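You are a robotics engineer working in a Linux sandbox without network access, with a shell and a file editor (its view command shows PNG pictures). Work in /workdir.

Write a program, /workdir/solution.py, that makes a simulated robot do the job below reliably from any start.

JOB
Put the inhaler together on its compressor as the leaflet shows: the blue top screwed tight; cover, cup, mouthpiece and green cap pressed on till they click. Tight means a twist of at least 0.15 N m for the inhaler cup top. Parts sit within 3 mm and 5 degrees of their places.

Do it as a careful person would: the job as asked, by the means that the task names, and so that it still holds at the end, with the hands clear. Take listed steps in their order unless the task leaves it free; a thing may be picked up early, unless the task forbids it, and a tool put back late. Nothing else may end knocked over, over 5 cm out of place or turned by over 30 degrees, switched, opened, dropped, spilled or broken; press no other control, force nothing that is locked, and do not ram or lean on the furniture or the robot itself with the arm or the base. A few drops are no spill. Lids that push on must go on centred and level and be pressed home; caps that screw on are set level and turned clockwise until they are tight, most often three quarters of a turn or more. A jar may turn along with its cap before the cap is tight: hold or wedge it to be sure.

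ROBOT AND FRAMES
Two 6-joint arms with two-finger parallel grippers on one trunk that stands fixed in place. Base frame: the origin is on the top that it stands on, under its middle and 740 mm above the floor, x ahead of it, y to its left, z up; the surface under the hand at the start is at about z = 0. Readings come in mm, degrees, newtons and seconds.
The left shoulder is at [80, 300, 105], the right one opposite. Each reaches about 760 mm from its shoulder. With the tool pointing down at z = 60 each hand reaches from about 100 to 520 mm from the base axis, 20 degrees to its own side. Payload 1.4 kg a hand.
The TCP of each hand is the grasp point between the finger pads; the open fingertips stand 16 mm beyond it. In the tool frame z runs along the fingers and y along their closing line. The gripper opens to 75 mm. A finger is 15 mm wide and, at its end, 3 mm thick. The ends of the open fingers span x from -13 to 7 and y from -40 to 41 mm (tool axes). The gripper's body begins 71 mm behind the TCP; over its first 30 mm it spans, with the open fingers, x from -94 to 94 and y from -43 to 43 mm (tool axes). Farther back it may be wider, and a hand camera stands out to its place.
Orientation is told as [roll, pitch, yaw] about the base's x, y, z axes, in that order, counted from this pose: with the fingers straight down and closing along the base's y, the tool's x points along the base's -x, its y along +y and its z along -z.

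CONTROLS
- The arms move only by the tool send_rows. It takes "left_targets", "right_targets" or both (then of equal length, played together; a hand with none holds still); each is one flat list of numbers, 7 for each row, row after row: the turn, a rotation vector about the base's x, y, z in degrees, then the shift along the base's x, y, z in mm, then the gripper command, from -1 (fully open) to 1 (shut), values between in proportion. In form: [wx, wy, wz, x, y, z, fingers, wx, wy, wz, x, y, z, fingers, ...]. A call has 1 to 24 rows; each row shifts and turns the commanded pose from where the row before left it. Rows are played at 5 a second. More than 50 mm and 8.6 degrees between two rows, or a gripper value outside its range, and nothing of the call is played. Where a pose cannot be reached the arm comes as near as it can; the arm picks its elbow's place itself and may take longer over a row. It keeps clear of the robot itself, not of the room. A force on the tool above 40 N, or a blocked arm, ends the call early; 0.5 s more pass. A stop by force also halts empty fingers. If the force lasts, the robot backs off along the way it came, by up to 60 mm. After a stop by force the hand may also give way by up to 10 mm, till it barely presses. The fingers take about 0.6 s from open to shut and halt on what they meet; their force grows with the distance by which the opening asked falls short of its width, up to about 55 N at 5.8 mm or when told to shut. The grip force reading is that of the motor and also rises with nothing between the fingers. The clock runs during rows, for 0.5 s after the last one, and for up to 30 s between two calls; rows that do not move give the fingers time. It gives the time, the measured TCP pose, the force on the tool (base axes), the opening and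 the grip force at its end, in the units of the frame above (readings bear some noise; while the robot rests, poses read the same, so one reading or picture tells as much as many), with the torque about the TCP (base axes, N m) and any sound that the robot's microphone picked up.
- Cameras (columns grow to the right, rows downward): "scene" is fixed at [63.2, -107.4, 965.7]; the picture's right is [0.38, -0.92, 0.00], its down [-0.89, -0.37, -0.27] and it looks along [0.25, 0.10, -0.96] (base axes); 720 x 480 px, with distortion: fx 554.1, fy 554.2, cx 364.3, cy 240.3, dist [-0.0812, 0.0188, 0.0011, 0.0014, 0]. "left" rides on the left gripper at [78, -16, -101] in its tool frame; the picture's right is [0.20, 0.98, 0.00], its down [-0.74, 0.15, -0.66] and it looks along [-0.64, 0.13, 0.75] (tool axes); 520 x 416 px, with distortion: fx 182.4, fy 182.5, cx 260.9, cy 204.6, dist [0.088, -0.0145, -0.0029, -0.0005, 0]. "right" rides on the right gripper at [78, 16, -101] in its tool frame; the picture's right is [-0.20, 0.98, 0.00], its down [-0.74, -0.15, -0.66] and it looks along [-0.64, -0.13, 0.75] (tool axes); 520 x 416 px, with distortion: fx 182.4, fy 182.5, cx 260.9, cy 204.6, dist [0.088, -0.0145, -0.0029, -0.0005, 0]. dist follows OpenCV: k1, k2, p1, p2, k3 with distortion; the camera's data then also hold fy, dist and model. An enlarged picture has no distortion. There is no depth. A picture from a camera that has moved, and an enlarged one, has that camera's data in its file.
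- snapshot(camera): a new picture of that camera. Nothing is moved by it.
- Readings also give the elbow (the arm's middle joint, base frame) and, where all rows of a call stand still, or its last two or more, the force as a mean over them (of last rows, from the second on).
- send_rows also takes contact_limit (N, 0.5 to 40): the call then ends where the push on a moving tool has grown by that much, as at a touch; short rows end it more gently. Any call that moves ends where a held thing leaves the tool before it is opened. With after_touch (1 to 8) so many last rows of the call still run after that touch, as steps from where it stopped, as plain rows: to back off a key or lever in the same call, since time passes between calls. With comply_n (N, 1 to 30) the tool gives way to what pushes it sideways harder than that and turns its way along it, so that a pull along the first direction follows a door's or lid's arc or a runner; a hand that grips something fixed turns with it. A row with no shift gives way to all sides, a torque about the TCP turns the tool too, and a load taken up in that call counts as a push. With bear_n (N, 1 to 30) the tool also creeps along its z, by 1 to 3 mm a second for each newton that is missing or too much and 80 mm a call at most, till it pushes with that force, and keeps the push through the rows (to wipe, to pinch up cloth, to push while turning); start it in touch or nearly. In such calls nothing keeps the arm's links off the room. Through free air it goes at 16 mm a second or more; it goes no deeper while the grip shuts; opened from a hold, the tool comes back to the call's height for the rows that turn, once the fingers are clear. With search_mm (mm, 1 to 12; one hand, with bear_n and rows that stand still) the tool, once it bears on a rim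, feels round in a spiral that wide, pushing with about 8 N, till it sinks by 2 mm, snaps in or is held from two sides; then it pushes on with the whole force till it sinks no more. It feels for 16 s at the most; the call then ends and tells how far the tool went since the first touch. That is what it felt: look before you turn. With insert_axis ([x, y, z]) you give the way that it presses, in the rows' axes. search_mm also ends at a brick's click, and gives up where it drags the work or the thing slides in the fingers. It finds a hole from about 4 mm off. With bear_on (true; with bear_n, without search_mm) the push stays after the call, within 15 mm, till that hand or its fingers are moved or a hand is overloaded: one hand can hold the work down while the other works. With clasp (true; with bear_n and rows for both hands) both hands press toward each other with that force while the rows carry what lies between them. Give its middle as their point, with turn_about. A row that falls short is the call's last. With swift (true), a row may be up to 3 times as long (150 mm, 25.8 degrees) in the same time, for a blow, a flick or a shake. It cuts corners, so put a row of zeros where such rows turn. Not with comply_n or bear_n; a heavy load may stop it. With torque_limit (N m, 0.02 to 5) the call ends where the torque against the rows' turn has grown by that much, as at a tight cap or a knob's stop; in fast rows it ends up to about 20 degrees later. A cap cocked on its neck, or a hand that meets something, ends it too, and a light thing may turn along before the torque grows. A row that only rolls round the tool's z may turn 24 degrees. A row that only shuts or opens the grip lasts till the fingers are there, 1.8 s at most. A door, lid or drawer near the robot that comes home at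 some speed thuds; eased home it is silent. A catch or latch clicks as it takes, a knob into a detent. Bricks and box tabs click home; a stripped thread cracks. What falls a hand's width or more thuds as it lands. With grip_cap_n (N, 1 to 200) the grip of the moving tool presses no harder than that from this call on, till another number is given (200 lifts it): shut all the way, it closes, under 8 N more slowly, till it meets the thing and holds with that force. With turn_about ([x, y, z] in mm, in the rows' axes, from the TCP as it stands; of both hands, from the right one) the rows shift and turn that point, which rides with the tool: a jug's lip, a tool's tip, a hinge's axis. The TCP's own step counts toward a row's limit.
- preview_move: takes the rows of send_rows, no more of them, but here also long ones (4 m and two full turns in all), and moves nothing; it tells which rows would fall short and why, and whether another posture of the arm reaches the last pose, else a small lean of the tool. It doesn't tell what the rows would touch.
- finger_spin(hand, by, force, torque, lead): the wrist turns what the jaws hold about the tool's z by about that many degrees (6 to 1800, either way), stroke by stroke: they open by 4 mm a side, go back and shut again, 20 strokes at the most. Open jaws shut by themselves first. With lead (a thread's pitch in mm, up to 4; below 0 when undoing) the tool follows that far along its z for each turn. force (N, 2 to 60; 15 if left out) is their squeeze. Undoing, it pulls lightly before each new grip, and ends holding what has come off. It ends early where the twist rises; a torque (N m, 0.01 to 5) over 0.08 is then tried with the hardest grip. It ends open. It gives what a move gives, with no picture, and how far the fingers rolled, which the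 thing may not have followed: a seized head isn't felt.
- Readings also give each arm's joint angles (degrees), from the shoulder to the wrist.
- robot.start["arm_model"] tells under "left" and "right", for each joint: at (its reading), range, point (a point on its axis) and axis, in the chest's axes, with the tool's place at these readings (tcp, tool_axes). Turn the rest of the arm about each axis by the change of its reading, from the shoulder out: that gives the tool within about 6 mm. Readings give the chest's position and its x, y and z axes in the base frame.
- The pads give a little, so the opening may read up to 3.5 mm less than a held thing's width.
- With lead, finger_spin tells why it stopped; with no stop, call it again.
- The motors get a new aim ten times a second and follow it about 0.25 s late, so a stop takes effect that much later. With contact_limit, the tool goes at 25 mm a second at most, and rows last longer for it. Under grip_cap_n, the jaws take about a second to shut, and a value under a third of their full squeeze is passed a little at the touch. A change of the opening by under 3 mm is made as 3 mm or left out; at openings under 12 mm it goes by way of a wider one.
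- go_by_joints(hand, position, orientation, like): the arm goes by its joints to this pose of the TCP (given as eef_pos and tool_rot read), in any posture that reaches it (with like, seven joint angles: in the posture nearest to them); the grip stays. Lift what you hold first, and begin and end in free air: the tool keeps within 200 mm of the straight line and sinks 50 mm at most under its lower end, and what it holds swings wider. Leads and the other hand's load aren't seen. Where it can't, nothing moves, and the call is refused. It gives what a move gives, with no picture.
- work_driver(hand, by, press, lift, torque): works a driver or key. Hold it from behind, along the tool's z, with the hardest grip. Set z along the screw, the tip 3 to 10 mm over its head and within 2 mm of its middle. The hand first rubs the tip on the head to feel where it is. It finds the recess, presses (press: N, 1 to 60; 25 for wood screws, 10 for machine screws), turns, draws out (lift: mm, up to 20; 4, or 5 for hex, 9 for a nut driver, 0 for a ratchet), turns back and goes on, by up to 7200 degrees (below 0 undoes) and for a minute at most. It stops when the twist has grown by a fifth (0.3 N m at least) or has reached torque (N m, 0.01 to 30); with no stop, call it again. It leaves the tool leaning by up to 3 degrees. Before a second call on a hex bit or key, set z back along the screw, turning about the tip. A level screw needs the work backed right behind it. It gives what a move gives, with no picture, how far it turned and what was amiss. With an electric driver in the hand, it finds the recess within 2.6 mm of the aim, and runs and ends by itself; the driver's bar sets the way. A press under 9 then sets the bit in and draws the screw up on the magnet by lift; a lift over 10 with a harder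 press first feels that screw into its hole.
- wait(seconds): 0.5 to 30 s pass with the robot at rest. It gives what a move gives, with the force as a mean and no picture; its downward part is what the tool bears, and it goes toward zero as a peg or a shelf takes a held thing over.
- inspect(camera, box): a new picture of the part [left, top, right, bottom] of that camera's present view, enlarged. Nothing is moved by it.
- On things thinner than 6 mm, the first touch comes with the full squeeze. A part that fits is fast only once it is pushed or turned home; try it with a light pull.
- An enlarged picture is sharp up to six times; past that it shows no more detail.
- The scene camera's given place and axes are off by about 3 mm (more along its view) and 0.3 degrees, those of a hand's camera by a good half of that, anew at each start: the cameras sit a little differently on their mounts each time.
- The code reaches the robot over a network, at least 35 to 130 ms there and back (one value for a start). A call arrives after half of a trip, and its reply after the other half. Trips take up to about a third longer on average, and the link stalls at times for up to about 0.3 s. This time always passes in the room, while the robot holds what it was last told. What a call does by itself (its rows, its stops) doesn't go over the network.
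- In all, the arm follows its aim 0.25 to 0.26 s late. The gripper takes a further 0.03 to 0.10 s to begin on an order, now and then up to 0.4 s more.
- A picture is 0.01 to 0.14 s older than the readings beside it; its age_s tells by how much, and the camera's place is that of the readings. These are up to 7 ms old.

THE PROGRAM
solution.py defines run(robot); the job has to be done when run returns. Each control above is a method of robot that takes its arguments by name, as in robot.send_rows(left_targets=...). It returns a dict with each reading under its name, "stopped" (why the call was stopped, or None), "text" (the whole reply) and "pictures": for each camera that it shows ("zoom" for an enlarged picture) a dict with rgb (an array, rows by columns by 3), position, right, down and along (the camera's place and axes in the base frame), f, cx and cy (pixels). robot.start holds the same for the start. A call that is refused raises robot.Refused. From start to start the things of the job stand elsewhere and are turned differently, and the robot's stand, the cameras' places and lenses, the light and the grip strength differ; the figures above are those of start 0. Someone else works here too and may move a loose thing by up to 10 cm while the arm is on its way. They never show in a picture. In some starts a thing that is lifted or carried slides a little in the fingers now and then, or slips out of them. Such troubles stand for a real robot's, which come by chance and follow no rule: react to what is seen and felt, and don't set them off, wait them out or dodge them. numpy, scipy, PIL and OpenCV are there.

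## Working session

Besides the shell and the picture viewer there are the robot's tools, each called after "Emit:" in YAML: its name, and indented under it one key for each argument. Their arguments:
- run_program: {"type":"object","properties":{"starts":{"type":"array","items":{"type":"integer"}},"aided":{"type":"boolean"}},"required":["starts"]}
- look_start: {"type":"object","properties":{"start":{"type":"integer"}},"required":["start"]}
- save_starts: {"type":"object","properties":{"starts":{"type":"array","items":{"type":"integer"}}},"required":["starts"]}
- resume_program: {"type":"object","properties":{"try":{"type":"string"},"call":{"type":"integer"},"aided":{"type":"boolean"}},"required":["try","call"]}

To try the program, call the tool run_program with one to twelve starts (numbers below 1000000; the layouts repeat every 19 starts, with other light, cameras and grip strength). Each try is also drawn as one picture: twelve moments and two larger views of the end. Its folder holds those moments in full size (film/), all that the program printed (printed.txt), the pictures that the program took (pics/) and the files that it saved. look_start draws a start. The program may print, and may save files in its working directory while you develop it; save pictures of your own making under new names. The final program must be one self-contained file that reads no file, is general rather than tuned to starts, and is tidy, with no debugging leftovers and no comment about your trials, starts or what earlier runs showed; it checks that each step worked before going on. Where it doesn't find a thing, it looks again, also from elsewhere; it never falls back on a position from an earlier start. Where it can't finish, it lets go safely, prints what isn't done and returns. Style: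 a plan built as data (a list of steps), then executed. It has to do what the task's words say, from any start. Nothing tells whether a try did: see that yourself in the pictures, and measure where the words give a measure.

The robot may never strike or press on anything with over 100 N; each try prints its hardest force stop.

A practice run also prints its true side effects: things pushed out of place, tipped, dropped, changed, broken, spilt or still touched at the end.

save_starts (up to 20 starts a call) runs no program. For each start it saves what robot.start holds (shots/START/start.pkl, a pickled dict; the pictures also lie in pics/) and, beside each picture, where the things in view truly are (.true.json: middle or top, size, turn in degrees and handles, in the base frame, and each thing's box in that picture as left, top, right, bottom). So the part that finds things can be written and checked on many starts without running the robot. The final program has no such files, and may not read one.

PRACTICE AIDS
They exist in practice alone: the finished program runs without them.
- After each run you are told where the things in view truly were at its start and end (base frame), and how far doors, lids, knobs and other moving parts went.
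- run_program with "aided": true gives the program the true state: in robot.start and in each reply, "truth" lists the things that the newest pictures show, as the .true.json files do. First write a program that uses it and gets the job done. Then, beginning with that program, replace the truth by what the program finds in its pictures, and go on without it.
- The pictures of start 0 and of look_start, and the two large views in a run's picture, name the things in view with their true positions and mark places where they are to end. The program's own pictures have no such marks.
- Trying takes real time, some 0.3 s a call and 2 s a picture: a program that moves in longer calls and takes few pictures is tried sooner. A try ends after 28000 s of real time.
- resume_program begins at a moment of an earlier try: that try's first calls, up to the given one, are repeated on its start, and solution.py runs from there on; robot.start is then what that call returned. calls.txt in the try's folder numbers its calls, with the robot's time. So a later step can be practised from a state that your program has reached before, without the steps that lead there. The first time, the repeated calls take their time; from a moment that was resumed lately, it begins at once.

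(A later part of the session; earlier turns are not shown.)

```bash
cd /workdir; for s in 21 23 38 22 24 26 27 28; do echo "== $s"; grep -E "SETBACK|DONE|lost|>>" runs/018_start$s/log.txt | grep -v "snap" | cut -c1-170; done
```

```text
== 21
[  91.4] DONE filter real 158
[ 157.1] DONE cover real 281
[ 263.8] DONE cup real 399
[ 372.4] SETBACK the cone doesn't go onto its seat
[ 413.9] DONE cone real 568
[ 644.8]    >> send_rows stopped in row 20 (left hand): the torque grew by the amount asked; the commanded pose is now the measured one None
[ 645.6] SETBACK the left arm stopped: stopped in row 20 (left hand): the torque grew by the amount asked
[ 658.4] DONE top real 883
[ 736.4] DONE mouthpiece real 1008
[ 792.2] DONE cap real 1075
== 23
[  79.1] DONE filter real 153
[ 153.5] DONE cover real 273
[ 243.1] DONE cup real 376
[ 329.0] DONE cone real 461
[ 581.7]    >> send_rows stopped in row 7 (left hand): the torque grew by the amount asked; the commanded pose is now the measured one None
[ 582.5] SETBACK the left arm stopped: stopped in row 7 (left hand): the torque grew by the amount asked
[ 597.3] DONE top real 794
[ 731.4] DONE mouthpiece real 987
[ 778.6] DONE cap real 1048
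== 38
[ 130.2] DONE filter real 216
[ 189.5] DONE cover real 320
[ 297.6] DONE cup real 452
[ 346.3] DONE cone real 503
[ 611.3]    >> send_rows stopped in row 16 (left hand): the torque grew by the amount asked; the commanded pose is now the measured one None
[ 612.6] SETBACK the left arm stopped: stopped in row 16 (left hand): the torque grew by the amount asked
[ 624.8] DONE top real 888
[ 728.5] SETBACK the mouthpiece doesn't go onto its seat
[ 972.8] SETBACK the mouthpiece doesn't go onto its seat
[1009.4] SETBACK the mouthpiece isn't home
[1068.5] SETBACK the compressor isn't where it was
[1078.9]    >> send_rows None pop
[1154.5] DONE mouthpiece real 1788
[1208.4] DONE cap real 1849
== 22
[  89.6] DONE filter real 161
[ 251.9] SETBACK the cover doesn't go onto its seat
[ 307.0] DONE cover real 546
[ 362.5]    >> send_rows stopped in row 9 (left hand): the held thing left the tool; the commanded pose is now the measured one None
[ 363.2] SETBACK the left arm stopped: stopped in row 9 (left hand): the held thing left the tool
[ 363.2] SETBACK the cup isn't in the hand
[ 363.2]   lost cup op 0.0 want 37.8 ov108 cup true [247.0, 38.0, 27.0] yaw 136.0 tilt 90 z [1.0, 53.0]
[ 455.2] DONE cup real 708
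[ 540.4] DONE cone real 802
[ 816.8] DONE top real 1165
[1002.9]    >> send_rows stopped in row 4 (right hand): the arm was blocked; the commanded pose is now the measured one None
[1003.7] SETBACK the right arm stopped: stopped in row 4 (right hand): the arm was blocked
[1008.0] SETBACK the right arm fell short t: 1007.2 | left_eef_pos: [155.0, 473.2, 152.2] | left_tool_rot: [0.6, -10.3, 60.8] | left_contact_force: [0.4, -1.8, -1.2] | le
[1012.6] SETBACK the right arm fell short t: 1011.9 | left_eef_pos: [155.0, 473.3, 152.4] | left_tool_rot: [0.6, -10.3, 60.8] | left_contact_force: [-0.4, -0.9, -1.1] | l
[1016.7] SETBACK the right arm fell short t: 1016.0 | left_eef_pos: [155.3, 473.5, 152.4] | left_tool_rot: [0.6, -10.3, 60.7] | left_contact_force: [0.2, -0.9, 0.1] | lef
[1022.2] SETBACK the right arm fell short t: 1021.4 | left_eef_pos: [155.3, 473.6, 152.4] | left_tool_rot: [0.6, -10.4, 60.7] | left_contact_force: [-0.8, -0.5, -0.1] | l
[1026.5] SETBACK the right arm fell short t: 1025.7 | left_eef_pos: [155.3, 473.7, 152.5] | left_tool_rot: [0.7, -10.4, 60.6] | left_contact_force: [1.0, -1.2, -1.4] | le
[1075.2] SETBACK the compressor isn't where it was
[1130.9]    >> send_rows stopped in row 4 (right hand): the arm was blocked; the commanded pose is now the measured one None
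[1131.6] SETBACK the right arm stopped: stopped in row 4 (right hand): the arm was blocked
[1135.7] SETBACK the right arm fell short t: 1135.0 | left_eef_pos: [156.3, 475.8, 154.0] | left_tool_rot: [0.6, -10.8, 60.6] | left_contact_force: [-0.8, -1.3, -1.0] | l
[1138.7] SETBACK the right arm fell short t: 1138.0 | left_eef_pos: [156.4, 475.9, 154.1] | left_tool_rot: [0.6, -10.8, 60.6] | left_contact_force: [-0.6, -1.6, -1.6] | l
[1142.8] SETBACK the right arm fell short t: 1142.0 | left_eef_pos: [156.4, 476.0, 154.2] | left_tool_rot: [0.6, -10.8, 60.6] | left_contact_force: [-0.7, -1.8, -1.1] | l
[1155.1]    >> send_rows stopped in row 11 (right hand): the held thing left the tool; the commanded pose is now the measured one None
[1155.9] SETBACK the right arm stopped: stopped in row 11 (right hand): the held thing left the tool
[1165.3] SETBACK the mouthpiece isn't in the hand
[1165.3]   lost mouthpiece op 0.0 want 28.9 ov277 mouthpiece true [406.0, 45.0, 171.0] yaw 43.0 tilt 16 z [139.0, 203.0]
[1168.4] SETBACK out of the right arm's reach
[1421.9] SETBACK not found: mouthpiece
[1424.6] SETBACK the mouthpiece could not be fitted
== 24
[  98.4] DONE filter real 166
[ 161.8] DONE cover real 276
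[ 194.7]    >> send_rows stopped in row 10 (right hand): the held thing left the tool; the commanded pose is now the measured one None
[ 195.5] SETBACK the right arm stopped: stopped in row 10 (right hand): the held thing left the tool
[ 196.9] SETBACK the cup isn't in the hand
[ 196.9]   lost cup op 0.0 want 37.8 ov057 cup true [155.0, -94.0, 19.0] yaw 8.0 tilt 90 z [-6.0, 44.0]
[ 281.4] DONE cup real 392
[ 360.1] DONE cone real 471
[ 380.8] SETBACK the top isn't in the hand
[ 380.8]   lost top op 0.0 want 22.7 ov106 top true [365.0, -229.0, 29.0] yaw -87.0 tilt 0 z [8.0, 50.0]
[ 646.1]    >> send_rows stopped in row 18 (right hand): the torque grew by the amount asked; the commanded pose is now the measured one None
[ 646.9] SETBACK the right arm stopped: stopped in row 18 (right hand): the torque grew by the amount asked
[ 659.4] DONE top real 858
[ 817.0] SETBACK the mouthpiece doesn't go onto its seat
[ 938.9] DONE mouthpiece real 1327
[1005.7] DONE cap real 1409
== 26
[  60.7] DONE filter real 112
[ 134.7] DONE cover real 273
[ 213.7] DONE cup real 372
[ 268.2] DONE cone real 434
[ 519.6]    >> send_rows stopped in row 9 (left hand): the torque grew by the amount asked; the commanded pose is now the measured one None
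[ 520.4] SETBACK the left arm stopped: stopped in row 9 (left hand): the torque grew by the amount asked
[ 541.4]    >> send_rows stopped in row 3 (left hand): the torque grew by the amount asked; the commanded pose is now the measured one None
[ 542.2] SETBACK the left arm stopped: stopped in row 3 (left hand): the torque grew by the amount asked
[ 551.9] DONE top real 846
[ 702.7] SETBACK no good hold on the mouthpiece
[ 859.1] SETBACK no good hold on the mouthpiece
[1005.0] SETBACK no good hold on the mouthpiece
[1162.8] SETBACK no good hold on the mouthpiece
[1313.7] SETBACK no good hold on the mouthpiece
[1472.9] SETBACK no good hold on the mouthpiece
[1680.7] DONE mouthpiece real 2095
[1791.9] DONE cap real 2223
== 27
[  87.7] DONE filter real 161
[ 137.9] DONE cover real 249
[ 215.1] DONE cup real 352
[ 276.4] DONE cone real 416
[ 590.0]    >> send_rows stopped in row 15 (right hand): the torque grew by the amount asked; the commanded pose is now the measured one None
[ 590.8] SETBACK the right arm stopped: stopped in row 15 (right hand): the torque grew by the amount asked
[ 613.7]    >> send_rows stopped in row 3 (right hand): the torque grew by the amount asked; the commanded pose is now the measured one None
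[ 614.5] SETBACK the right arm stopped: stopped in row 3 (right hand): the torque grew by the amount asked
[ 624.4] DONE top real 862
[ 736.0] DONE mouthpiece real 1037
[ 798.1] DONE cap real 1117
== 28
[ 138.8] SETBACK the filter doesn't go onto its seat
[ 239.8] SETBACK the filter doesn't go onto its seat
[ 280.2] DONE filter real 432
[ 354.0] DONE cover real 517
[ 421.1] DONE cup real 606
[ 488.5] DONE cone real 677
[ 724.1]    >> send_rows stopped in row 19 (left hand): the torque grew by the amount asked; the commanded pose is now the measured one None
[ 724.9] SETBACK the left arm stopped: stopped in row 19 (left hand): the torque grew by the amount asked
[ 739.4]    >> send_rows stopped in row 3 (left hand): the torque grew by the amount asked; the commanded pose is now the measured one None
[ 740.1] SETBACK the left arm stopped: stopped in row 3 (left hand): the torque grew by the amount asked
[ 763.0]    >> send_rows stopped in row 7 (left hand): the torque grew by the amount asked; the commanded pose is now the measured one None
[ 763.8] SETBACK the left arm stopped: stopped in row 7 (left hand): the torque grew by the amount asked
[ 774.2] DONE top real 1085
[ 899.0] SETBACK the mouthpiece doesn't go onto its seat
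[ 997.5] SETBACK the mouthpiece doesn't go onto its seat
[1085.0] DONE mouthpiece real 1640
[1182.7] DONE cap real 1733
```

View /workdir/runs/018_start22/film.png

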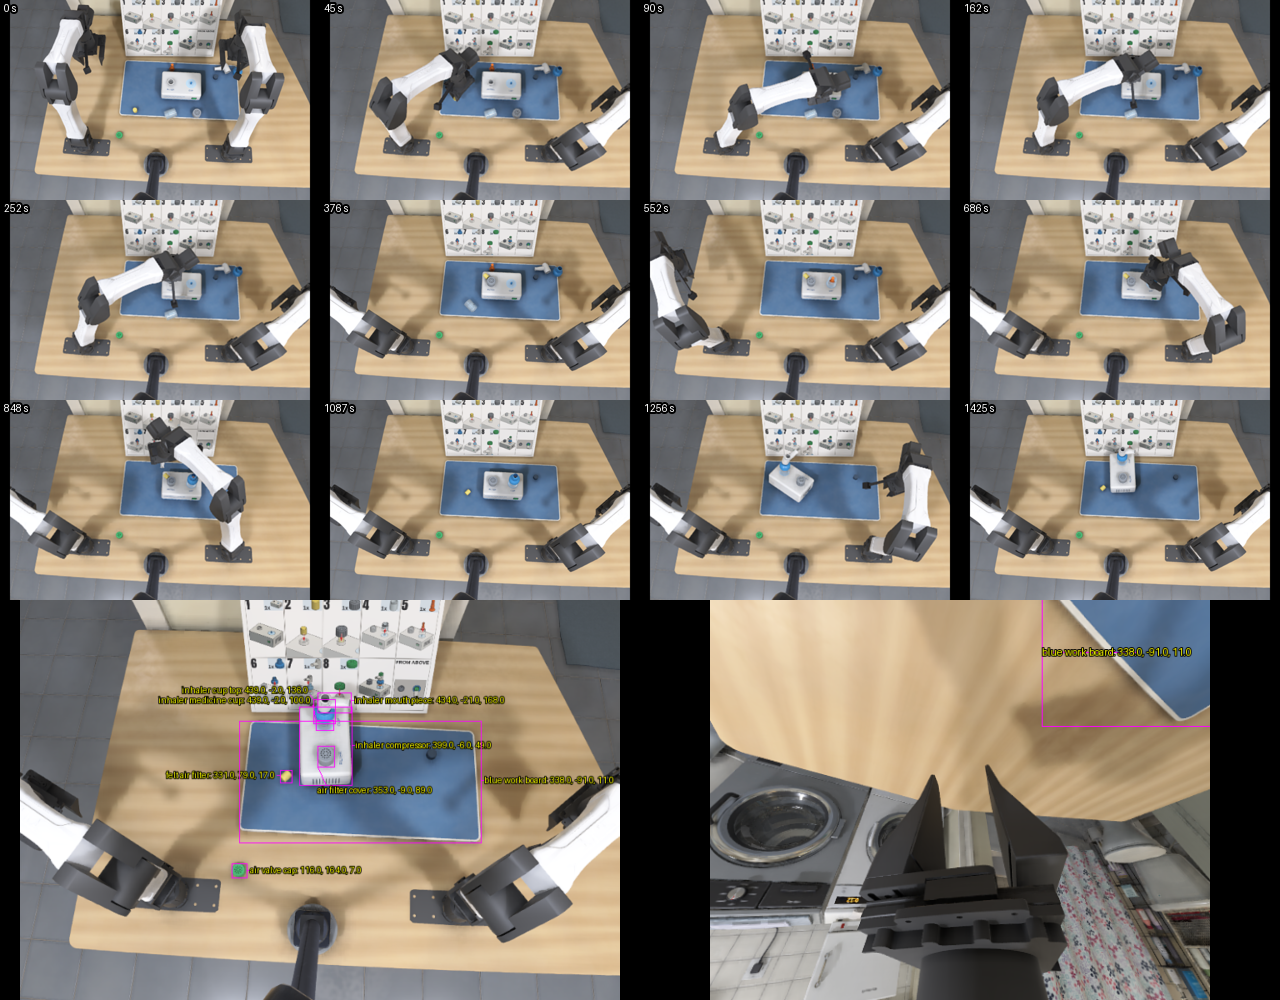

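```bash
cd /workdir && awk -F'[][]' '$2+0<310' runs/018_start22/log.txt | grep -vE "wide|above" | cut -c1-190 | sed -n 12,200p
```

```text
[  29.5]  recognise filter 0.96 [226.3 106.6  19.9] tilt 1 dir 51 0.3s ov012 filter true [226.0, 105.0, 19.0] yaw -16.0 tilt 0 z [8.0, 30.0]
[  33.6]   atpick [-0.4  0.3 -0.4] F [ 1.  -0.5  0.3]
[  39.0]   grip filter sup 0.69/0.71 n 55 [-1.6  1.1 -1. ] [-0.3  0.4 -0.1] op 17.7 7.5 ov013
[  52.9]   grip filter sup 0.63/0.63 n 54 [-0.1 -0.   0.1] [0.  0.1 0. ] op 17.7 7.3 
[  52.9]   close l ok sup 0.80 n 130 [0.1 0.4 0.4] [-0.2  0.1  0. ] err [ 0.2 -0.2  0.1 -0.7  2.2  3.6 -5.9  0.5 -0.7] ov015 ov016
[  52.9] seat filter miss [-1.3  1.5 23.7] tilt 0.6  ERR -0.6 0.2 -0.7 truetilt 1
[  61.0]   grip filter sup 0.68/0.68 n 54 [-0.  0.  0.] [-0. -0. -0.] op 17.7 7.3 
[  61.0]   close l ok sup 0.81 n 129 [0.4 0.  0.4] [-0.1  0.   0.1] err [ 0.3 -0.1  0.1 -0.8  2.3  3.5 -6.   0.8 -0.8] ov018 ov019
[  61.0] seat filter miss [ 0.4 -1.7 18.9] tilt 0.7  ERR -0.2 0.1 -0.5 truetilt 1
[  63.2]   grip filter sup 0.71/0.71 n 54 [ 0. -0. -0.] [0. 0. 0.] op 17.7 6.9 
[  63.2]   close l ok sup 0.78 n 133 [1.2 1.2 0.1] [-0.  -0.1  0.1] err [ 0.4 -0.2  0.1 -0.8  2.1  3.4 -6.3  0.5 -0.9] ov021 ov022
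[  63.2] seat filter miss [ 0.2 -3.2 14.5] tilt 0.4  ERR 0.1 0.4 -0.9 truetilt 1
[  66.5]   grip filter sup 0.74/0.73 n 54 [ 0. -0. -0.] [ 0. -0.  0.] op 17.7 6.7 
[  66.5]   close l ok sup 0.82 n 125 [ 0.1 -0.  -0.1] [-0.1  0.   0. ] err [ 0.4 -0.2  0.1 -0.8  2.2  3.4 -6.4  0.6 -0.9] ov024 ov025
[  66.5] seat filter miss [ 1.3 -2.1 10.8] tilt 0.4  ERR -0.1 0.4 -1.6 truetilt 1
[  74.5]   grip filter sup 0.72/0.71 n 54 [-0. -0. -0.] [ 0. -0.  0.] op 17.7 6.9 
[  74.5]   close l ok sup 0.84 n 113 [-1.2 -1.   0. ] [-0.2  0.1 -0.1] err [ 0.3 -0.2  0.2 -0.7  2.5  3.5 -6.   0.7 -1. ] ov027 ov028
[  74.5] seat filter miss [ 2.6 -1.1 14.6] tilt 1.1  ERR 0.6 -0.1 -0.8 truetilt 1
[  84.3]   push - [-0.1  1.9  2.2] F [-0.1 -1.4  3.3] op 17.7
[  85.9]   push - [-0.7  1.6  2.3] F [-1.  -0.3  3.6] op 17.7
[  89.6]   close l ok sup 0.74 n 201 [-0.4  0.   0.3] [-0.1  0.1  0.1] err [ 0.3 -0.2  0.2 -0.8  2.5  3.5 -5.9  0.7 -1.1] ov030 ov031
[  89.6] onseat filter 0.61 [ 0.2 -0.6 -0.2] tilt 0.2 yaw -0.0 ov032 filter true [339.0, -45.0, 87.0] yaw 135.0 tilt 0 z [76.0, 98.0]
[  89.6] DONE filter real 161
[  89.6] plan cover left final w 37.0 alpha 30 h 24 q [ 74  42  70  53 114  52] [ 55  27  77  58 112  48] 1.4s
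[ 100.4]  recognise cover 0.63 [ 226.  -159.6   21.7] tilt 1 dir -14 0.3s ov034 cover true [225.0, -162.0, 21.0] yaw -70.0 tilt 0 z [8.0, 34.0]
[ 104.8]   atpick [-0.6 -0.3  4. ] F [-0.1  0.9 -0.2]
[ 109.4]   grip cover sup 0.50/0.49 n 151 [-1.  -0.2 -0.1] [0.  0.1 0. ] op 35.6 21.7 ov035
[ 113.2]   grip cover sup 0.58/0.58 n 133 [ 1.3 -0.  -0.7] [ 0.1  4.1 -0.1] op 35.6 22.6 
[ 113.2]   close l ok sup 0.69 n 192 [ 1.6  0.4 -0. ] [-0.   0.3 -0.2] err [ 1.1 -0.2  0.4 -1.1  2.6  3.9 -9.8 -0.4 -3. ] ov037 ov038
[ 113.2] seat cover miss [ -9.5 -12.4  27.4] tilt 4.4  ERR 0.3 -0.1 -1.1 truetilt 4
[ 121.7]   grip cover sup 0.60/0.60 n 106 [ 0.1  0.  -0.1] [-0. -0.  0.] op 35.6 22.2 
[ 121.7]   close l ok sup 0.71 n 224 [-0.5 -0.7  0.3] [-0.   0.1 -0.1] err [  1.   -0.2   0.5  -1.2   3.    3.9 -10.   -0.1  -3. ] ov040 ov041
[ 121.7] seat cover miss [ 5.7  5.5 24.1] tilt 2.4  ERR -0.7 0.2 -0.3 truetilt 3
[ 130.0]   grip cover sup 0.58/0.58 n 96 [-0.1 -0.   0.1] [ 0.  -0.1 -0. ] op 35.6 22.3 
[ 130.0]   close l ok sup 0.73 n 218 [-0.6 -0.5  0.3] [ 0. -0.  0.] err [ 1.  -0.2  0.5 -1.2  3.1  3.9 -9.8  0.1 -3. ] ov043 ov044
[ 130.0] seat cover miss [ 9.1  7.7 20.2] tilt 2.6  ERR -0.4 0.3 -0.3 truetilt 3
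[ 138.3]   grip cover sup 0.57/0.57 n 93 [-0.  0.  0.] [-0. -0.  0.] op 35.6 21.5 
[ 138.3]   close l ok sup 0.72 n 215 [ 0.5  0.3 -0. ] [ 0.  -0.   0.1] err [  1.   -0.2   0.5  -1.3   3.1   3.9 -10.    0.   -3. ] ov046 ov047
[ 138.3] seat cover miss [ 9.4  7.7 20. ] tilt 2.2  ERR 0.0 0.2 -0.4 truetilt 2
[ 146.6]   grip cover sup 0.55/0.54 n 90 [0. 0. 0.] [-0.  -0.1  0. ] op 35.6 21.9 
[ 146.6]   close l ok sup 0.71 n 207 [-0.5 -0.4  0.1] [-0.  0.  0.] err [ 1.  -0.2  0.5 -1.3  3.2  3.8 -9.8  0.2 -3. ] ov049 ov050
[ 146.6] seat cover miss [10.4  9.6 16.6] tilt 2.7  ERR -1.1 0.2 -0.9 truetilt 3
[ 157.4]   push - [ 7.8 10.5 10.2] F [3.3 0.4 7.5] op 35.6
[ 159.3]   push - [ 7.4  9.4 14.4] F [ 0.1  6.4 -1.6] op 35.6
[ 159.3]   grip cover sup 0.55/0.56 n 92 [ 0.2 -0.  -0.2] [-0.   0.4  0. ] op 35.6 22.0 
[ 159.3]   close l ok sup 0.71 n 204 [-0.9 -0.7  0.2] [ 0.  0. -0.] err [ 0.8 -0.2  0.5 -1.3  3.5  3.9 -9.4  0.6 -3. ] ov052 ov053
[ 159.3] seat cover miss [ 9.5 11.4 14.7] tilt 2.5  ERR -0.9 -0.3 -0.8 truetilt 3
[ 167.7]   grip cover sup 0.55/0.54 n 88 [-0.  0. -0.] [-0.  -0.1  0. ] op 35.6 21.5 
[ 167.7]   close l ok sup 0.72 n 204 [0.4 0.6 0.3] [ 0.1 -0.1  0.1] err [ 0.9 -0.2  0.5 -1.3  3.2  3.9 -9.3  0.5 -3.1] ov055 ov056
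[ 167.7] seat cover miss [11.4  9.5 15.5] tilt 2.4  ERR 0.0 -0.1 -1.0 truetilt 3
[ 176.0]   grip cover sup 0.52/0.52 n 86 [ 0.  0. -0.] [-0. -0.  0.] op 35.6 22.5 
[ 176.0]   close l ok sup 0.72 n 200 [ 0.2 -0.1 -0. ] [-0.   0.   0.1] err [ 0.9 -0.2  0.6 -1.3  3.2  3.8 -9.4  0.6 -3.1] ov058 ov059
[ 176.0] seat cover miss [11.7 10.4 13.6] tilt 2.5  ERR -0.7 -0.2 -0.8 truetilt 3
[ 184.3]   grip cover sup 0.53/0.53 n 87 [-0.1  0.   0. ] [ 0.  -0.1 -0. ] op 35.6 21.9 
[ 184.3]   close l ok sup 0.71 n 198 [-0.3 -0.5  0. ] [0. 0. 0.] err [ 0.9 -0.2  0.6 -1.3  3.3  3.8 -9.3  0.8 -3.1] ov061 ov062
[ 184.3] seat cover miss [12.1 10.1 13.1] tilt 2.7  ERR -0.3 0.6 -0.4 truetilt 3
[ 192.7]   grip cover sup 0.54/0.53 n 89 [-0.1  0.1  0.1] [-0.1 -0.1  0. ] op 35.6 21.9 
[ 192.7]   close l ok sup 0.70 n 201 [-0.1 -0.1 -0.1] [0. 0. 0.] err [ 0.9 -0.3  0.6 -1.3  3.3  3.9 -9.3  0.8 -3.1] ov064 ov065
[ 192.7] seat cover miss [12.   9.4 14.9] tilt 2.6  ERR -0.5 -0.2 -0.6 truetilt 3
[ 203.3]   push - [10.   9.5 10.9] F [ 5.3 -0.1  7.7] op 35.6
[ 205.3]   push - [ 7.7  7.2 18. ] F [ 0.1  5.8 -0.7] op 35.6
[ 205.3]   grip cover sup 0.55/0.56 n 93 [ 0.  0. -0.] [ 0.   0.1 -0. ] op 35.6 22.2 
[ 205.3]   close l ok sup 0.73 n 210 [-0.6 -0.3  0.2] [-0.  -0.   0.1] err [ 0.8 -0.3  0.6 -1.4  3.5  3.8 -9.   1.  -3.1] ov067 ov068
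[ 205.3] seat cover miss [ 9.5  8.3 18.1] tilt 2.9  ERR -0.0 -0.3 -0.3 truetilt 3
[ 213.6]   grip cover sup 0.57/0.57 n 94 [-0. -0. -0.] [ 0.  -0.1 -0. ] op 35.6 22.3 
[ 213.6]   close l ok sup 0.71 n 216 [0.3 0.3 0.3] [ 0.  -0.1  0.1] err [ 0.8 -0.2  0.6 -1.4  3.3  3.8 -9.   0.9 -3.2] ov070 ov071
[ 213.6] seat cover miss [ 8.4  6.7 20.9] tilt 2.8  ERR -1.2 -0.6 -0.6 truetilt 3
[ 221.9]   grip cover sup 0.53/0.53 n 86 [-0.9  0.2  0.6] [-0.4 -2.7  0.2] op 35.6 21.6 
[ 221.9]   close l ok sup 0.73 n 208 [-0.  -0.2  0.1] [-0.   0.   0.1] err [ 0.8 -0.2  0.6 -1.4  3.3  3.7 -9.   1.  -3.2] ov073 ov074
[ 221.9] seat cover miss [10.3  8.1 17.4] tilt 5.7  ERR -0.9 -0.5 -1.1 truetilt 6
[ 230.7]   grip cover sup 0.57/0.58 n 91 [-0. -0.  0.] [-0.  -0.1  0. ] op 35.6 21.9 
[ 230.7]   close l ok sup 0.74 n 208 [-0.1 -0.2 -0.4] [ 0.  -0.   0.1] err [ 0.8 -0.3  0.6 -1.4  3.3  3.7 -9.   1.1 -3. ] ov076 ov077
[ 230.7] seat cover miss [10.2  8.  18.3] tilt 2.0  ERR -0.2 -0.4 -1.1 truetilt 2
[ 239.0]   grip cover sup 0.57/0.57 n 91 [-0.  0.  0.] [-0.  -0.1  0. ] op 35.6 22.0 
[ 239.0]   close l ok sup 0.74 n 206 [ 0.  -0.2  0.2] [ 0.  -0.   0.1] err [ 0.8 -0.3  0.6 -1.4  3.2  3.7 -9.   1.2 -3. ] ov079 ov080
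[ 239.0] seat cover miss [10.4  8.  18. ] tilt 2.3  ERR -0.2 -0.4 -0.4 truetilt 3
[ 249.7]   push - [10.6  9.  10.5] F [3.3 2.1 5.7] op 35.6
[ 251.9]   push - [ 8.7  7.1 17.8] F [1.2 7.  0.8] op 35.6
[ 251.9] SETBACK the cover doesn't go onto its seat
[ 251.9] cover: the cover doesn't go onto its seat; trying again
[ 255.2] plan cover left final w 37.0 alpha 30 h 24 q [ 54  29  64  70 114  47] [ 54  28  75  59 111  47] 0.7s
[ 257.6]   grip cover sup 0.56/0.57 n 131 [ 0.1 -0.1 -0.1] [ 0.   0.1 -0. ] op 35.6 22.1 
[ 257.6]   close l ok sup 0.74 n 135 [ 0.2  0.1 -0. ] [-0.  0. -0.] err [ 0.9 -0.3  0.6 -1.4  2.8  3.5 -9.6  0.6 -3.1] ov082 ov083
[ 257.6] seat cover miss [-5.  -6.8 16.6] tilt 2.1  ERR -0.5 0.3 -0.9 truetilt 2
[ 265.8]   grip cover sup 0.52/0.52 n 123 [-0.1  0.   0.1] [-0.  -0.1 -0. ] op 35.6 22.2 
[ 265.8]   close l ok sup 0.75 n 141 [-1.1 -1.2 -0.2] [-0.   0.  -0.1] err [ 0.8 -0.3  0.6 -1.4  3.   3.6 -9.3  0.9 -2.8] ov085 ov086
[ 265.8] seat cover miss [ 3.5  0.5 12.3] tilt 2.2  ERR -0.9 0.1 -0.1 truetilt 2
[ 274.0]   grip cover sup 0.51/0.51 n 123 [-0.  0. -0.] [-0. -0.  0.] op 35.6 21.9 
[ 274.0]   close l ok sup 0.74 n 132 [-0.3 -0.1  0. ] [ 0.  -0.1  0.1] err [ 0.8 -0.3  0.6 -1.4  2.9  3.6 -9.1  1.  -2.8] ov088 ov089
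[ 274.0] seat cover miss [ 1.8 -0.4 12.2] tilt 1.8  ERR -0.5 0.1 -0.3 truetilt 2
[ 282.2]   grip cover sup 0.51/0.51 n 123 [ 0. -0.  0.] [-0.  0.  0.] op 35.6 22.1 
[ 282.2]   close l ok sup 0.75 n 134 [-0.2 -0.   0.2] [ 0.  -0.1  0.1] err [ 0.7 -0.3  0.6 -1.4  2.8  3.6 -9.   1.  -2.8] ov091 ov092
[ 282.2] seat cover miss [ 1.5  1.1 12.6] tilt 1.9  ERR -0.8 -0.3 -0.8 truetilt 2
[ 290.3]   grip cover sup 0.51/0.51 n 123 [-0.  0.  0.] [ 0.  -0.1 -0. ] op 35.6 21.3 
[ 290.3]   close l ok sup 0.75 n 133 [-0.1 -0.1  0.2] [ 0.  -0.1  0.1] err [ 0.7 -0.3  0.7 -1.4  2.8  3.6 -8.9  1.1 -2.9] ov094 ov095
[ 290.3] seat cover miss [ 1.8 -0.  12.2] tilt 1.5  ERR -0.5 -0.4 -0.2 truetilt 2
[ 293.0]   push - [0.2 0.5 1.6] F [ 2.4 -4.3  1.7] op 35.6
[ 294.8]   push - [-1.2 -0.7  1.8] F [ 3.4 -4.4  2.2] op 35.6
[ 296.1]   push 6 [-1.8 -0.3  0.6] F [ 3.1 -3.1  6.5] op 35.6
[ 297.5]   push 9 [-2.1 -0.5 -0. ] F [ 2.3 -1.7  8.3] op 35.6
[ 298.8]   push 12 [-2.6 -0.4 -0.8] F [ 1.8 -1.5 10.6] op 35.6
[ 300.2]   push 15 [-2.8  0.  -1.3] F [ 2.2 -1.2 14.5] op 35.6
[ 301.5]    >> send_rows None snap
[ 301.5]   push 18 [-3.2  1.  -2.6] F [ 0.6  1.1 16. ] op 35.6
[ 303.3]   push 30 [-0.9 -0.   0.2] F [ 0.1  1.3 -2.2] op 35.6
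[ 307.0]   close l ok sup 0.84 n 99 [0.1 0.1 0.4] [-0.  -0.1  0.1] err [ 0.7 -0.3  0.7 -1.4  2.7  3.6 -9.2  0.9 -3. ] ov097 ov098
[ 307.0] onseat cover 0.53 [-0.8  0.1  0.3] tilt 0.4 yaw 0.0 ov099 cover true [338.0, -45.0, 89.0] yaw -53.0 tilt 0 z [76.0, 102.0]
[ 307.0] DONE cover real 546
[ 307.0] plan cup left via [257.   97.   26.9] tilt 90 w 37.8 alpha 110 h 5 q [ 64  15 108  38  87  -5] [ 42   8 116  58  67 -96] 3.5s
```

```bash
cd /workdir && awk -F'[][]' '$2+0>816 && $2+0<1175' runs/018_start22/log.txt | grep -vE "wide|above|close" | cut -c1-170 | head -90; head -c 600 runs/018_start22/calls.txt
```

```text
[ 816.8] onseat top 0.49 [ 0.  -0.4 -1.5] tilt 0.2 yaw -0.0 ov186 top true [338.0, -131.0, 136.0] yaw -132.0 tilt 0 z [115.0, 157.0]
[ 816.8] DONE top real 1165
[ 816.8] plan mouthpiece right via [286.2  73.8  22.4] tilt 90 w 28.9 alpha 90 h -3 q [  4  31  87  61  96 -18] [ 63  38  77  63  91 -70] 5.5s
[ 829.2]  recognise mouthpiece 0.71 [ 449.2 -293.8   21.6] tilt 93 dir 23 1.0s ov188 mouthpiece true [441.0, -281.0, 21.0] yaw 110.0 tilt 90 z [2.0, 39.0]
[ 837.8]   atpick [0.3 0.4 1.5] F [-2.   0.2 -0.9]
[ 842.2]   grip mouthpiece sup 0.45/0.42 n 194 [ 0.4  0.  -1.1] [-1.3  1.1 -1.4] op 28.2 21.2 ov189
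[ 851.9]   grip mouthpiece sup 0.46/0.46 n 188 [-2.7 -0.4  3.4] [ 0.9 -0.9  0.5] op 28.2 20.8 ov191
[ 858.1] plan mouthpiece right final w 28.9 alpha -70 h 10 q [ 61  38  74  71 110 109] [ -2  11 121  54  19  86] 1.8s
[ 869.7]  recognise mouthpiece 0.82 [271.1  89.9  22.4] tilt 90 dir 136 1.0s ov193 mouthpiece true [258.0, 74.0, 20.0] yaw -134.0 tilt 90 z [2.0, 38.0]
[ 873.5]   atpick [ 0.5  0.4 -0.5] F [-0.7  0.8  1.1]
[ 877.9]   grip mouthpiece sup 0.57/0.57 n 220 [2.1 0.1 0.1] [ 0.4 -0.2  0.2] op 28.2 21.2 ov194
[ 890.6]   grip mouthpiece sup 0.48/0.48 n 265 [0.1 0.  0. ] [-0.   0.1 -0.1] op 28.2 22.3 
[ 890.6] seat mouthpiece miss [ 0.6  1.3 30.3] tilt 0.5 yaw -0.1 ERR 0.1 -1.0 1.2 truetilt 0
[ 899.3]   grip mouthpiece sup 0.48/0.48 n 278 [-0.  0. -0.] [-0.  -0.1  0. ] op 28.2 21.8 
[ 899.3] seat mouthpiece miss [ 1.2  0.4 14. ] tilt 1.8 yaw 0.1 ERR 1.0 -0.8 -0.2 truetilt 2
[ 907.9]   grip mouthpiece sup 0.48/0.49 n 267 [ 0.  0. -0.] [-0.  0. -0.] op 28.2 21.3 
[ 907.9] seat mouthpiece miss [ 0.9  1.3 22.5] tilt 1.2 yaw 0.2 ERR 0.8 -0.3 0.2 truetilt 1
[ 914.0]   grip mouthpiece sup 0.48/0.48 n 270 [0. 0. 0.] [-0.  0. -0.] op 28.2 20.9 
[ 914.0] seat mouthpiece miss [-0.1  1.3 21.7] tilt 1.5 yaw -0.2 ERR -0.1 -0.8 -0.0 truetilt 1
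[ 922.6]   grip mouthpiece sup 0.47/0.47 n 272 [-0. -0.  0.] [ 0.1  0.  -0. ] op 28.2 21.6 
[ 922.6] seat mouthpiece miss [ 0.7  1.1 21.2] tilt 1.2 yaw -0.2 ERR -0.2 -0.5 0.4 truetilt 1
[ 928.6]   push - [ 0.1  0.8 12.9] F [-0.4 -2.   4.2] op 28.2
[ 930.3]   push - [ 2.5 -0.8 23.7] F [-0.3  1.3 -2.2] op 28.2
[ 930.3]   grip mouthpiece sup 0.47/0.48 n 273 [ 0.  0. -0.] [-0. -0. -0.] op 28.2 21.7 
[ 930.3] seat mouthpiece miss [ 2.   0.6 24. ] tilt 0.3 yaw -0.4 ERR 0.5 -0.6 -0.1 truetilt 0
[ 938.8]   grip mouthpiece sup 0.48/0.48 n 275 [0. 0. 0.] [ 0.  0. -0.] op 28.2 21.7 
[ 938.8] seat mouthpiece miss [ 0.5  0.3 16.7] tilt 2.0 yaw -0.1 ERR 0.8 -0.7 0.0 truetilt 2
[ 944.0]   grip mouthpiece sup 0.48/0.48 n 268 [ 0. -0.  0.] [ 0.  0. -0.] op 28.2 21.3 
[ 944.0] seat mouthpiece miss [ 0.1  1.2 23.8] tilt 1.4 yaw -0.1 ERR 0.6 -0.7 -0.3 truetilt 1
[ 952.7]   grip mouthpiece sup 0.47/0.47 n 276 [-0.  0. -0.] [-0. -0. -0.] op 28.2 21.5 
[ 952.7] seat mouthpiece miss [ 0.3  0.7 18.8] tilt 0.8 yaw -0.1 ERR 0.7 -1.2 0.0 truetilt 1
[ 961.1]   grip mouthpiece sup 0.47/0.48 n 264 [ 0. -0.  0.] [-0.  0. -0.] op 28.2 20.9 
[ 961.1] seat mouthpiece miss [-0.9  1.4 25.3] tilt 2.3 yaw -0.1 ERR 0.4 -1.1 0.5 truetilt 2
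[ 971.9]   push - [-0.4  0.5 13. ] F [-2.  -0.9  4.3] op 28.2
[ 973.6]   push - [ 0.7 -0.4 20.3] F [ 0.8 -1.1 -2.8] op 28.2
[ 973.6]   grip mouthpiece sup 0.47/0.47 n 276 [ 0. -0. -0.] [ 0.1  0.  -0. ] op 28.2 21.3 
[ 973.6] seat mouthpiece miss [ 1.1  0.2 20.5] tilt 0.5 yaw -0.2 ERR 0.1 -0.6 0.3 truetilt 1
[ 978.6]   grip mouthpiece sup 0.47/0.48 n 264 [-0.  0. -0.] [-0.  0. -0.] op 28.2 21.7 
[ 978.6] seat mouthpiece miss [-0.6  0.8 27.1] tilt 1.4 yaw -0.2 ERR 0.1 -1.2 0.3 truetilt 1
[ 982.7]   grip mouthpiece sup 0.46/0.46 n 276 [ 0.  0. -0.] [ 0.  0. -0.] op 28.2 21.8 
[ 982.7] seat mouthpiece miss [-0.2  0.7 18.9] tilt 1.0 yaw -0.1 ERR 0.2 -1.2 -0.2 truetilt 1
[ 986.6]   grip mouthpiece sup 0.47/0.47 n 276 [ 0. -0.  0.] [-0.  0.  0.] op 28.2 21.0 
[ 986.6] seat mouthpiece miss [ 0.1  0.6 19.2] tilt 0.6 yaw -0.1 ERR 0.3 -0.7 0.2 truetilt 0
[ 989.7]   push - [ 0.6 -1.  10.8] F [-0.3 -0.6  3.9] op 28.2
[ 991.6]   push - [0.4 0.  9.9] F [-1.1 -4.4  5.7] op 28.2
[ 993.0]   push 6 [ 0.1 -0.3  2.6] F [-0.4 -2.7  9.3] op 28.2
[ 994.4]   push 9 [ 0.2 -0.3  1.3] F [-1.2 -3.1 10.9] op 28.2
[ 995.7]   push 12 [ 0.  -0.3  0.5] F [-1.3 -1.7 14.2] op 28.2
[ 997.0]   push 15 [-0.3 -0.6 -1.4] F [-2.1 -3.2 16. ] op 28.2
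[ 998.4]   push 18 [-0.3 -0.6 -2.4] F [ 0.  -2.1 20.7] op 28.2
[ 999.8]   push 21 [-0.3 -0.7 -3.7] F [-2.  -0.1 22.9] op 28.2
[1001.1]   push 24 [-0.4 -0.8 -5.2] F [-2.1 -1.6 23.7] op 28.2
[1002.9]    >> send_rows stopped in row 4 (right hand): the arm was blocked; the commanded pose is now the measured one None
[1003.7] SETBACK the right arm stopped: stopped in row 4 (right hand): the arm was blocked
[1003.7] mouthpiece: the right arm stopped: stopped in row 4 (right hand): the arm was blocked; the commanded pose is now the measured one; trying again
[1008.0] SETBACK the right arm fell short t: 1007.2 | left_eef_pos: [155.0, 473.2, 152.2] | left_tool_rot: [0.6, -10.3, 60.8] | left_contact_force: [0.4, -1.8, -1.2] | le
[1008.0] plan mouthpiece right final w 28.9 alpha -70 h 10 q [ -2  10 119  58  24  86] [ -2  12 121  54  19  86] 2.1s
[1012.6] SETBACK the right arm fell short t: 1011.9 | left_eef_pos: [155.0, 473.3, 152.4] | left_tool_rot: [0.6, -10.3, 60.8] | left_contact_force: [-0.4, -0.9, -1.1] | l
[1012.6] mouthpiece: the right arm fell short; trying again
[1016.7] SETBACK the right arm fell short t: 1016.0 | left_eef_pos: [155.3, 473.5, 152.4] | left_tool_rot: [0.6, -10.3, 60.7] | left_contact_force: [0.2, -0.9, 0.1] | lef
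[1016.7] plan mouthpiece right final w 28.9 alpha -70 h 10 q [ -2  10 115  63  30  86] [ -2  12 121  54  19  86] 2.3s
[1022.2] SETBACK the right arm fell short t: 1021.4 | left_eef_pos: [155.3, 473.6, 152.4] | left_tool_rot: [0.6, -10.4, 60.7] | left_contact_force: [-0.8, -0.5, -0.1] | l
[1022.2] mouthpiece: the right arm fell short; trying again
[1026.5] SETBACK the right arm fell short t: 1025.7 | left_eef_pos: [155.3, 473.7, 152.5] | left_tool_rot: [0.7, -10.4, 60.6] | left_contact_force: [1.0, -1.2, -1.4] | le
[1026.5] plan mouthpiece right via [286.2 106.2  22.4] tilt 90 w 28.9 alpha -70 h 10 q [ -2   9 115  64  32  87] [58 34 83 45 90 16] 1.5s
[1039.2]   grip mouthpiece sup 0.56/0.55 n 234 [0.4 0.1 1.6] [-4.7 14.5  1.6] op 27.9 21.1 ov252
[1047.5] plan mouthpiece right final w 28.9 alpha -60 h 10 q [60 26 97 28 93 17] [ -1   8 118  57  29  90] 0.3s
[1049.7]  recognise mouthpiece 0.78 [273.7  91.6  21.9] tilt 90 dir -135 1.0s ov254 mouthpiece true [286.0, 74.0, 20.0] yaw -45.0 tilt 90 z [2.0, 38.0]
[1059.3]   atpick [ 0.4 -0.7  3.2] F [0.  0.4 0.5]
[1063.8]   grip mouthpiece sup 0.52/0.52 n 221 [ 1.5 -0.9  0.7] [0.3 0.3 0.3] op 27.9 20.4 ov255
[1075.2]   grip mouthpiece sup 0.45/0.45 n 289 [-0.1  0.   0.2] [ 0.  -0.  -0.1] op 27.9 20.6 
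[1075.2] SETBACK the compressor isn't where it was
[1075.2] mouthpiece: the compressor isn't where it was; trying again
[1087.0] compressor [338.5 -95.7  -0. ] -90.6 ov259 compressor true [339.0, -98.0, 49.0] yaw -91.0 tilt 0 z [8.0, 89.0]
[1087.0] plan mouthpiece right final w 28.9 alpha -60 h 10 q [-50 -16 112  74  91   0] [ -3   8 118  59  30  88] 0.2s
[1096.3]   grip mouthpiece sup 0.44/0.44 n 290 [-0.2 -0.  -0.5] [-1.  -4.3  0.4] op 27.9 20.3 
[1096.3] seat mouthpiece miss [ 0.6 -4.  27.3] tilt 4.7 yaw -1.6 ERR 0.8 0.5 0.1 truetilt 5
[1102.2]   grip mouthpiece sup 0.44/0.45 n 291 [-0.4  0.1 -0.9] [-4.6  0.4  2.1] op 27.9 23.5 
[1102.2] seat mouthpiece miss [ 0.5 -0.9 22. ] tilt 1.1 yaw -5.3 ERR 0.9 0.6 -0.2 truetilt 1
[1109.2]   grip mouthpiece sup 0.45/0.45 n 290 [-0.  0.  0.] [-0.1 -0.  -0. ] op 27.9 23.6 
[1109.2] seat mouthpiece miss [ 1.  -1.  26.7] tilt 1.9 yaw -1.2 ERR 0.9 -0.3 -0.2 truetilt 2
[1113.3]   grip mouthpiece sup 0.43/0.43 n 291 [ 0.  0. -0.] [-0.  0. -0.] op 27.9 23.7 
[1113.3] seat mouthpiece miss [ 0.1 -1.4 21. ] tilt 0.4 yaw -0.4 ERR 0.9 -0.1 -0.1 truetilt 0
[1116.6]   push - [ 0.3 -1.7 11.8] F [-0.3  0.   3.2] op 27.9
[1118.5]   push - [0.1 0.1 9. ] F [-0.2 -1.4  5.6] op 27.9
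[1119.9]   push 6 [ 0.3 -0.5  2.2] F [-0.3 -1.5 10.1] op 27.9
[1121.2]   push 9 [-0.  -0.8  1. ] F [-1.   0.6 12.1] op 27.9
[1122.6]   push 12 [ 0.  -0.7 -0.1] F [-1.5 -1.  14. ] op 27.9
[1123.9]   push 15 [-0.1 -1.  -1.2] F [-3.3 -2.7 16.1] op 27.9
[1125.3]   push 18 [-0.2 -1.2 -2.2] F [-0.1 -2.3 21.3] op 27.9
1 0.8 s go_by_joints
2 5.8 s send_rows
3 6.5 s go_by_joints
4 11.5 s send_rows
5 11.5 s snapshot
6 12.3 s inspect
7 13.0 s inspect
8 13.6 s inspect
9 14.2 s inspect
10 15.1 s inspect
11 15.7 s inspect
12 16.6 s inspect
13 17.9 s inspect
14 18.5 s inspect
15 19.2 s inspect
16 24.4 s send_rows
17 29.5 s send_rows
18 29.5 s snapshot
19 29.7 s inspect
20 32.5 s send_rows
21 33.6 s send_rows
22 36.3 s send_rows
23 37.0 s send_rows
24 39.0 s send_rows
25 39.0 s inspect
26 44.6 s send_rows
27 49.9 s send_rows
28 52.9 s send_rows
29 52.9 s snapshot
30 53.2 s inspect
31 53.5 s inspect
32 55.3 s send_ro
```

```bash
cd /workdir && for s in 21 23 38 24 26 27 28; do echo "== $s"; awk '/DONE top/{f=1} /DONE mouth/{f=0} f' runs/018_start$s/log.txt | grep -E "plan.*final|push [0-9]|snap|pop|onseat" | awk '/plan/{p=$0; next} /onseat/{o=$0; if (pp) print; pp=0; next} {if(p!="")print p; p=""; pp=1; print}' | cut -c1-150; done | head -90
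```

```text
== 21
[ 658.4] plan mouthpiece left final w 28.9 alpha -50 h 10 q [ 50   6 125  24 123  62] [ -6   5 114  49  42 108] 7.3s
[ 726.5]   push 6 [ 0.2 -0.9  3. ] F [-0.7  1.9  7.5] op 27.4
[ 727.9]   push 9 [ 0.2 -0.5  2. ] F [-2.4  2.5 10.8] op 27.4
[ 729.3]   push 12 [ 0.2 -0.2  0.4] F [-0.9  2.3 14.2] op 27.4
[ 730.7]    >> send_rows None snap
[ 730.7]   push 15 [-0.1  0.  -4. ] F [-1.9  2.2 16. ] op 27.4
[ 732.6]   push 30 [ 0.5 -1.4 -0.5] F [-2.7  2.1  2. ] op 27.4
[ 736.4] onseat mouthpiece 0.48 [0.  0.1 0.2] tilt 1.4 yaw -0.0 ov187 mouthpiece true [425.0, 177.0, 164.0] yaw 92.0 tilt 1 z [140.0, 187.0]
== 23
[ 678.0] plan mouthpiece left final w 28.9 alpha 30 h 36 q [ 42  13  75  66  68 -45] [ 52  14  76  65 112  48] 0.4s
[ 720.4]   push 6 [-0.9 -0.3  3.7] F [-0.5  0.2  8.1] op 28.3
[ 721.8]   push 9 [-1.8 -0.9  2.6] F [-0.4  0.3  9.1] op 28.3
[ 723.1]   push 12 [-1.6 -0.5  1.2] F [ 0.4 -0.2 13.1] op 28.3
[ 724.5]   push 15 [-2.5 -0.2 -0.1] F [ 0.1 -0.2 15. ] op 28.3
[ 725.9]    >> send_rows None snap
[ 725.9]   push 18 [-3.4 -0.1 -4.6] F [ 0.   0.5 17.7] op 28.2
[ 727.7]   push 30 [ 0.8  0.6 -0.5] F [-0.6  0.5  0.6] op 28.2
[ 731.4] onseat mouthpiece 0.41 [ 0.5  0.3 -0.5] tilt 0.4 yaw -0.4 ov181 mouthpiece true [320.0, 20.0, 164.0] yaw -90.0 tilt 1 z [140.0, 187.0]
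== 38
[ 976.1] plan mouthpiece left final w 28.9 alpha 70 h 12 q [ 40  -5 118  -3  98   7] [ 40  -2 127 -15  98   7] 0.4s
[ 998.3]   push 6 [-0.8  0.   3.2] F [-0.4  0.7  7.9] op 27.9
[ 999.6]   push 9 [-1.1  0.8  1. ] F [-1.3  1.6 11.5] op 27.9
[1001.0]   push 12 [-1.4  1.4 -1.1] F [-0.6 -0.9 12.8] op 27.9
[1002.4]   push 15 [-1.6  1.2 -6.7] F [-1.1  1.4 14. ] op 27.9
[1003.8]    >> send_rows None snap
[1003.8]   push 18 [ -3.    2.6 -13.9] F [-0.4  1.  15.7] op 27.9
[1005.6]   push 30 [0.4 0.1 0.1] F [-2.3  0.1  0.4] op 27.9
[1009.4] onseat mouthpiece 0.43 [0.1 0.2 0.5] tilt 1.0 yaw -5.1 ov279 mouthpiece true [436.0, 15.0, 164.0] yaw 83.0 tilt 2 z [140.0, 189.0]
[1015.0] plan mouthpiece left final w 28.9 alpha 30 h 34 q [ 40  27  61  66 106  34] [ 41  30  56  70 108  40] 0.8s
[1078.9]    >> send_rows None pop
[1085.2] plan mouthpiece left final w 28.9 alpha 30 h 34 q [-110  -17  112   72   90    0] [ 41  26  63  70 111  43] 0.6s
[1142.0]   push 6 [0.4 1.1 7.6] F [-0.4 -1.4  4.6] op 28.1
[1143.4]   push 9 [0.2 0.9 4.2] F [ 0.1 -1.5  7.3] op 28.1
[1144.8]   push 12 [-0.   1.   2.9] F [ 1.4 -1.9 11.5] op 28.1
[1146.1]   push 15 [-0.4  1.1  1.8] F [-4.5  1.7  8.5] op 28.1
[1147.5]   push 18 [-0.9  1.5  0.7] F [-3.3  1.5 11.9] op 28.1
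[1148.9]    >> send_rows None snap
[1148.9]   push 21 [-1.3  1.9 -3.9] F [-0.2 -0.7 16.1] op 28.1
[1150.7]   push 30 [ 1.3  1.3 -0.5] F [-1.2 -0.3 -3.4] op 28.1
[1154.5] onseat mouthpiece 0.50 [ 0.1 -0.1 -0. ] tilt 0.1 yaw 0.1 ov320 mouthpiece true [430.0, 25.0, 164.0] yaw 92.0 tilt 0 z [141.0, 187.0]
== 24
[ 888.5] plan mouthpiece right final w 28.9 alpha 30 h 34 q [45 19 70 60 90  9] [ 50  24  65  68 108  39] 0.4s
[ 927.2]   push 6 [-1.2  0.9  4.1] F [2.  0.1 5.5] op 26.7
[ 928.6]   push 9 [-1.6  0.6  3.2] F [ 2.  -0.7  8.8] op 26.7
[ 930.0]   push 12 [-1.8  0.7  2. ] F [ 0.8 -1.  11.8] op 26.7
[ 931.4]   push 15 [-2.   0.4  0.5] F [ 2.   0.2 15. ] op 26.7
[ 933.3]    >> send_rows None snap
[ 933.3]   push 18 [-3.  -1.  -4.4] F [ 0.8  0.3 15.1] op 26.7
[ 935.1]   push 30 [-0.7  0.5 -1.2] F [ 1.5 -1.  -1.3] op 26.7
[ 938.9] onseat mouthpiece 0.47 [ 0.8  0.2 -0.8] tilt 0.2 yaw -1.0 ov251 mouthpiece true [346.0, 17.0, 164.0] yaw -98.0 tilt 0 z [141.0, 187.0]
== 26
[1625.3] plan mouthpiece left final w 28.9 alpha 40 h 36 q [ 34  20  71  63  60 -44] [ 50  22  71  63 121  47] 0.4s
[1668.5]   push 6 [0.2 1.  7. ] F [ 0.  -0.6  5.7] op 28.0
[1669.8]   push 9 [-0.8  0.1  4.4] F [-1.5  0.9  6.5] op 28.0
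[1671.2]   push 12 [-1.2  0.6  3.9] F [ 1.1 -0.1 10.4] op 28.0
[1672.6]   push 15 [-1.6  1.9  2.4] F [-1.5  0.8 11.6] op 28.0
[1674.0]   push 18 [-1.9  2.5  1.4] F [-1.2  1.1 14.3] op 28.0
[1675.3]    >> send_rows None snap
[1675.3]   push 21 [-2.2  3.1 -3.1] F [-0.7 -0.9 18.7] op 28.0
[1677.1]   push 30 [1.  1.  0.6] F [ 0.4 -0.8  0. ] op 28.0
[1680.7] onseat mouthpiece 0.45 [ 0.5  0.2 -0.4] tilt 0.3 yaw -0.2 ov319 mouthpiece true [365.0, 0.0, 164.0] yaw -86.0 tilt 0 z [140.0, 187.0]
== 27
[ 662.6] plan mouthpiece right final w 28.9 alpha -60 h 12 q [ 33   2 126  55 121  79] [ 17  25  95  51  30 102] 0.3s
[ 724.9]   push 6 [ 1.2 -0.7  1.5] F [-1.9 -0.4  7.9] op 27.7
[ 726.2]   push 9 [ 1.1 -0.5  0.1] F [ 0.9 -0.7 11.3] op 27.7
[ 727.6]   push 12 [ 0.7 -0.6 -1.5] F [ 0.3 -0.3 12.8] op 27.7
[ 729.0]   push 15 [ 0.4 -0.6 -3. ] F [-0.3  0.  16.1] op 27.7
[ 730.4]    >> send_rows None snap
[ 730.4]   push 18 [ 0.4 -1.  -7.6] F [ 0.7 -0.1 19.7] op 27.7
[ 732.2]   push 30 [ 0.6  0.2 -1.6] F [ 2.3 -0.2  2.5] op 27.7
[ 736.0] onseat mouthpiece 0.51 [-0.1 -0.1 -0.7] tilt 0.5 yaw 0.0 ov164 mouthpiece true [376.0, -12.0, 164.0] yaw -92.0 tilt 0 z [140.0, 187.0]
== 28
[ 998.6] plan mouthpiece left final w 22.0 alpha 90 h 47 q [  3 -20 147 -36  33   0] [  3 -18 150 -42  32   0] 2.4s
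[1074.0]   push 6 [-0.1 -0.5  4.5] F [ 1.4 -0.4  6.2] op 20.5
[1075.4]   push 9 [-0.7 -1.1  2.7] F [ 1.  -0.2 10.4] op 20.5
[1076.8]   push 12 [-0.4 -1.1  0.6] F [-0.4 -0.6 13.6] op 20.5
[1078.1]   push 15 [-2.1 -1.2 -3.7] F [-0.1 -0.2 13.7] op 20.5
[1079.5]    >> send_rows None snap
[1079.5]   push 18 [-2.9 -0.8 -8.9] F [ 0.8  0.6 15.5] op 20.5
[1081.3]   push 30 [-0.3 -0.  -0.2] F [-0.5  1.1 -0.4] op 20.5
[1085.0] onseat mouthpiece 0.49 [0.2 0.1 0.9] tilt 3.4 yaw 0.6 ov399 mouthpiece true [401.0, 143.0, 165.0] yaw 103.0 tilt 4 z [140.0, 189.0]
```

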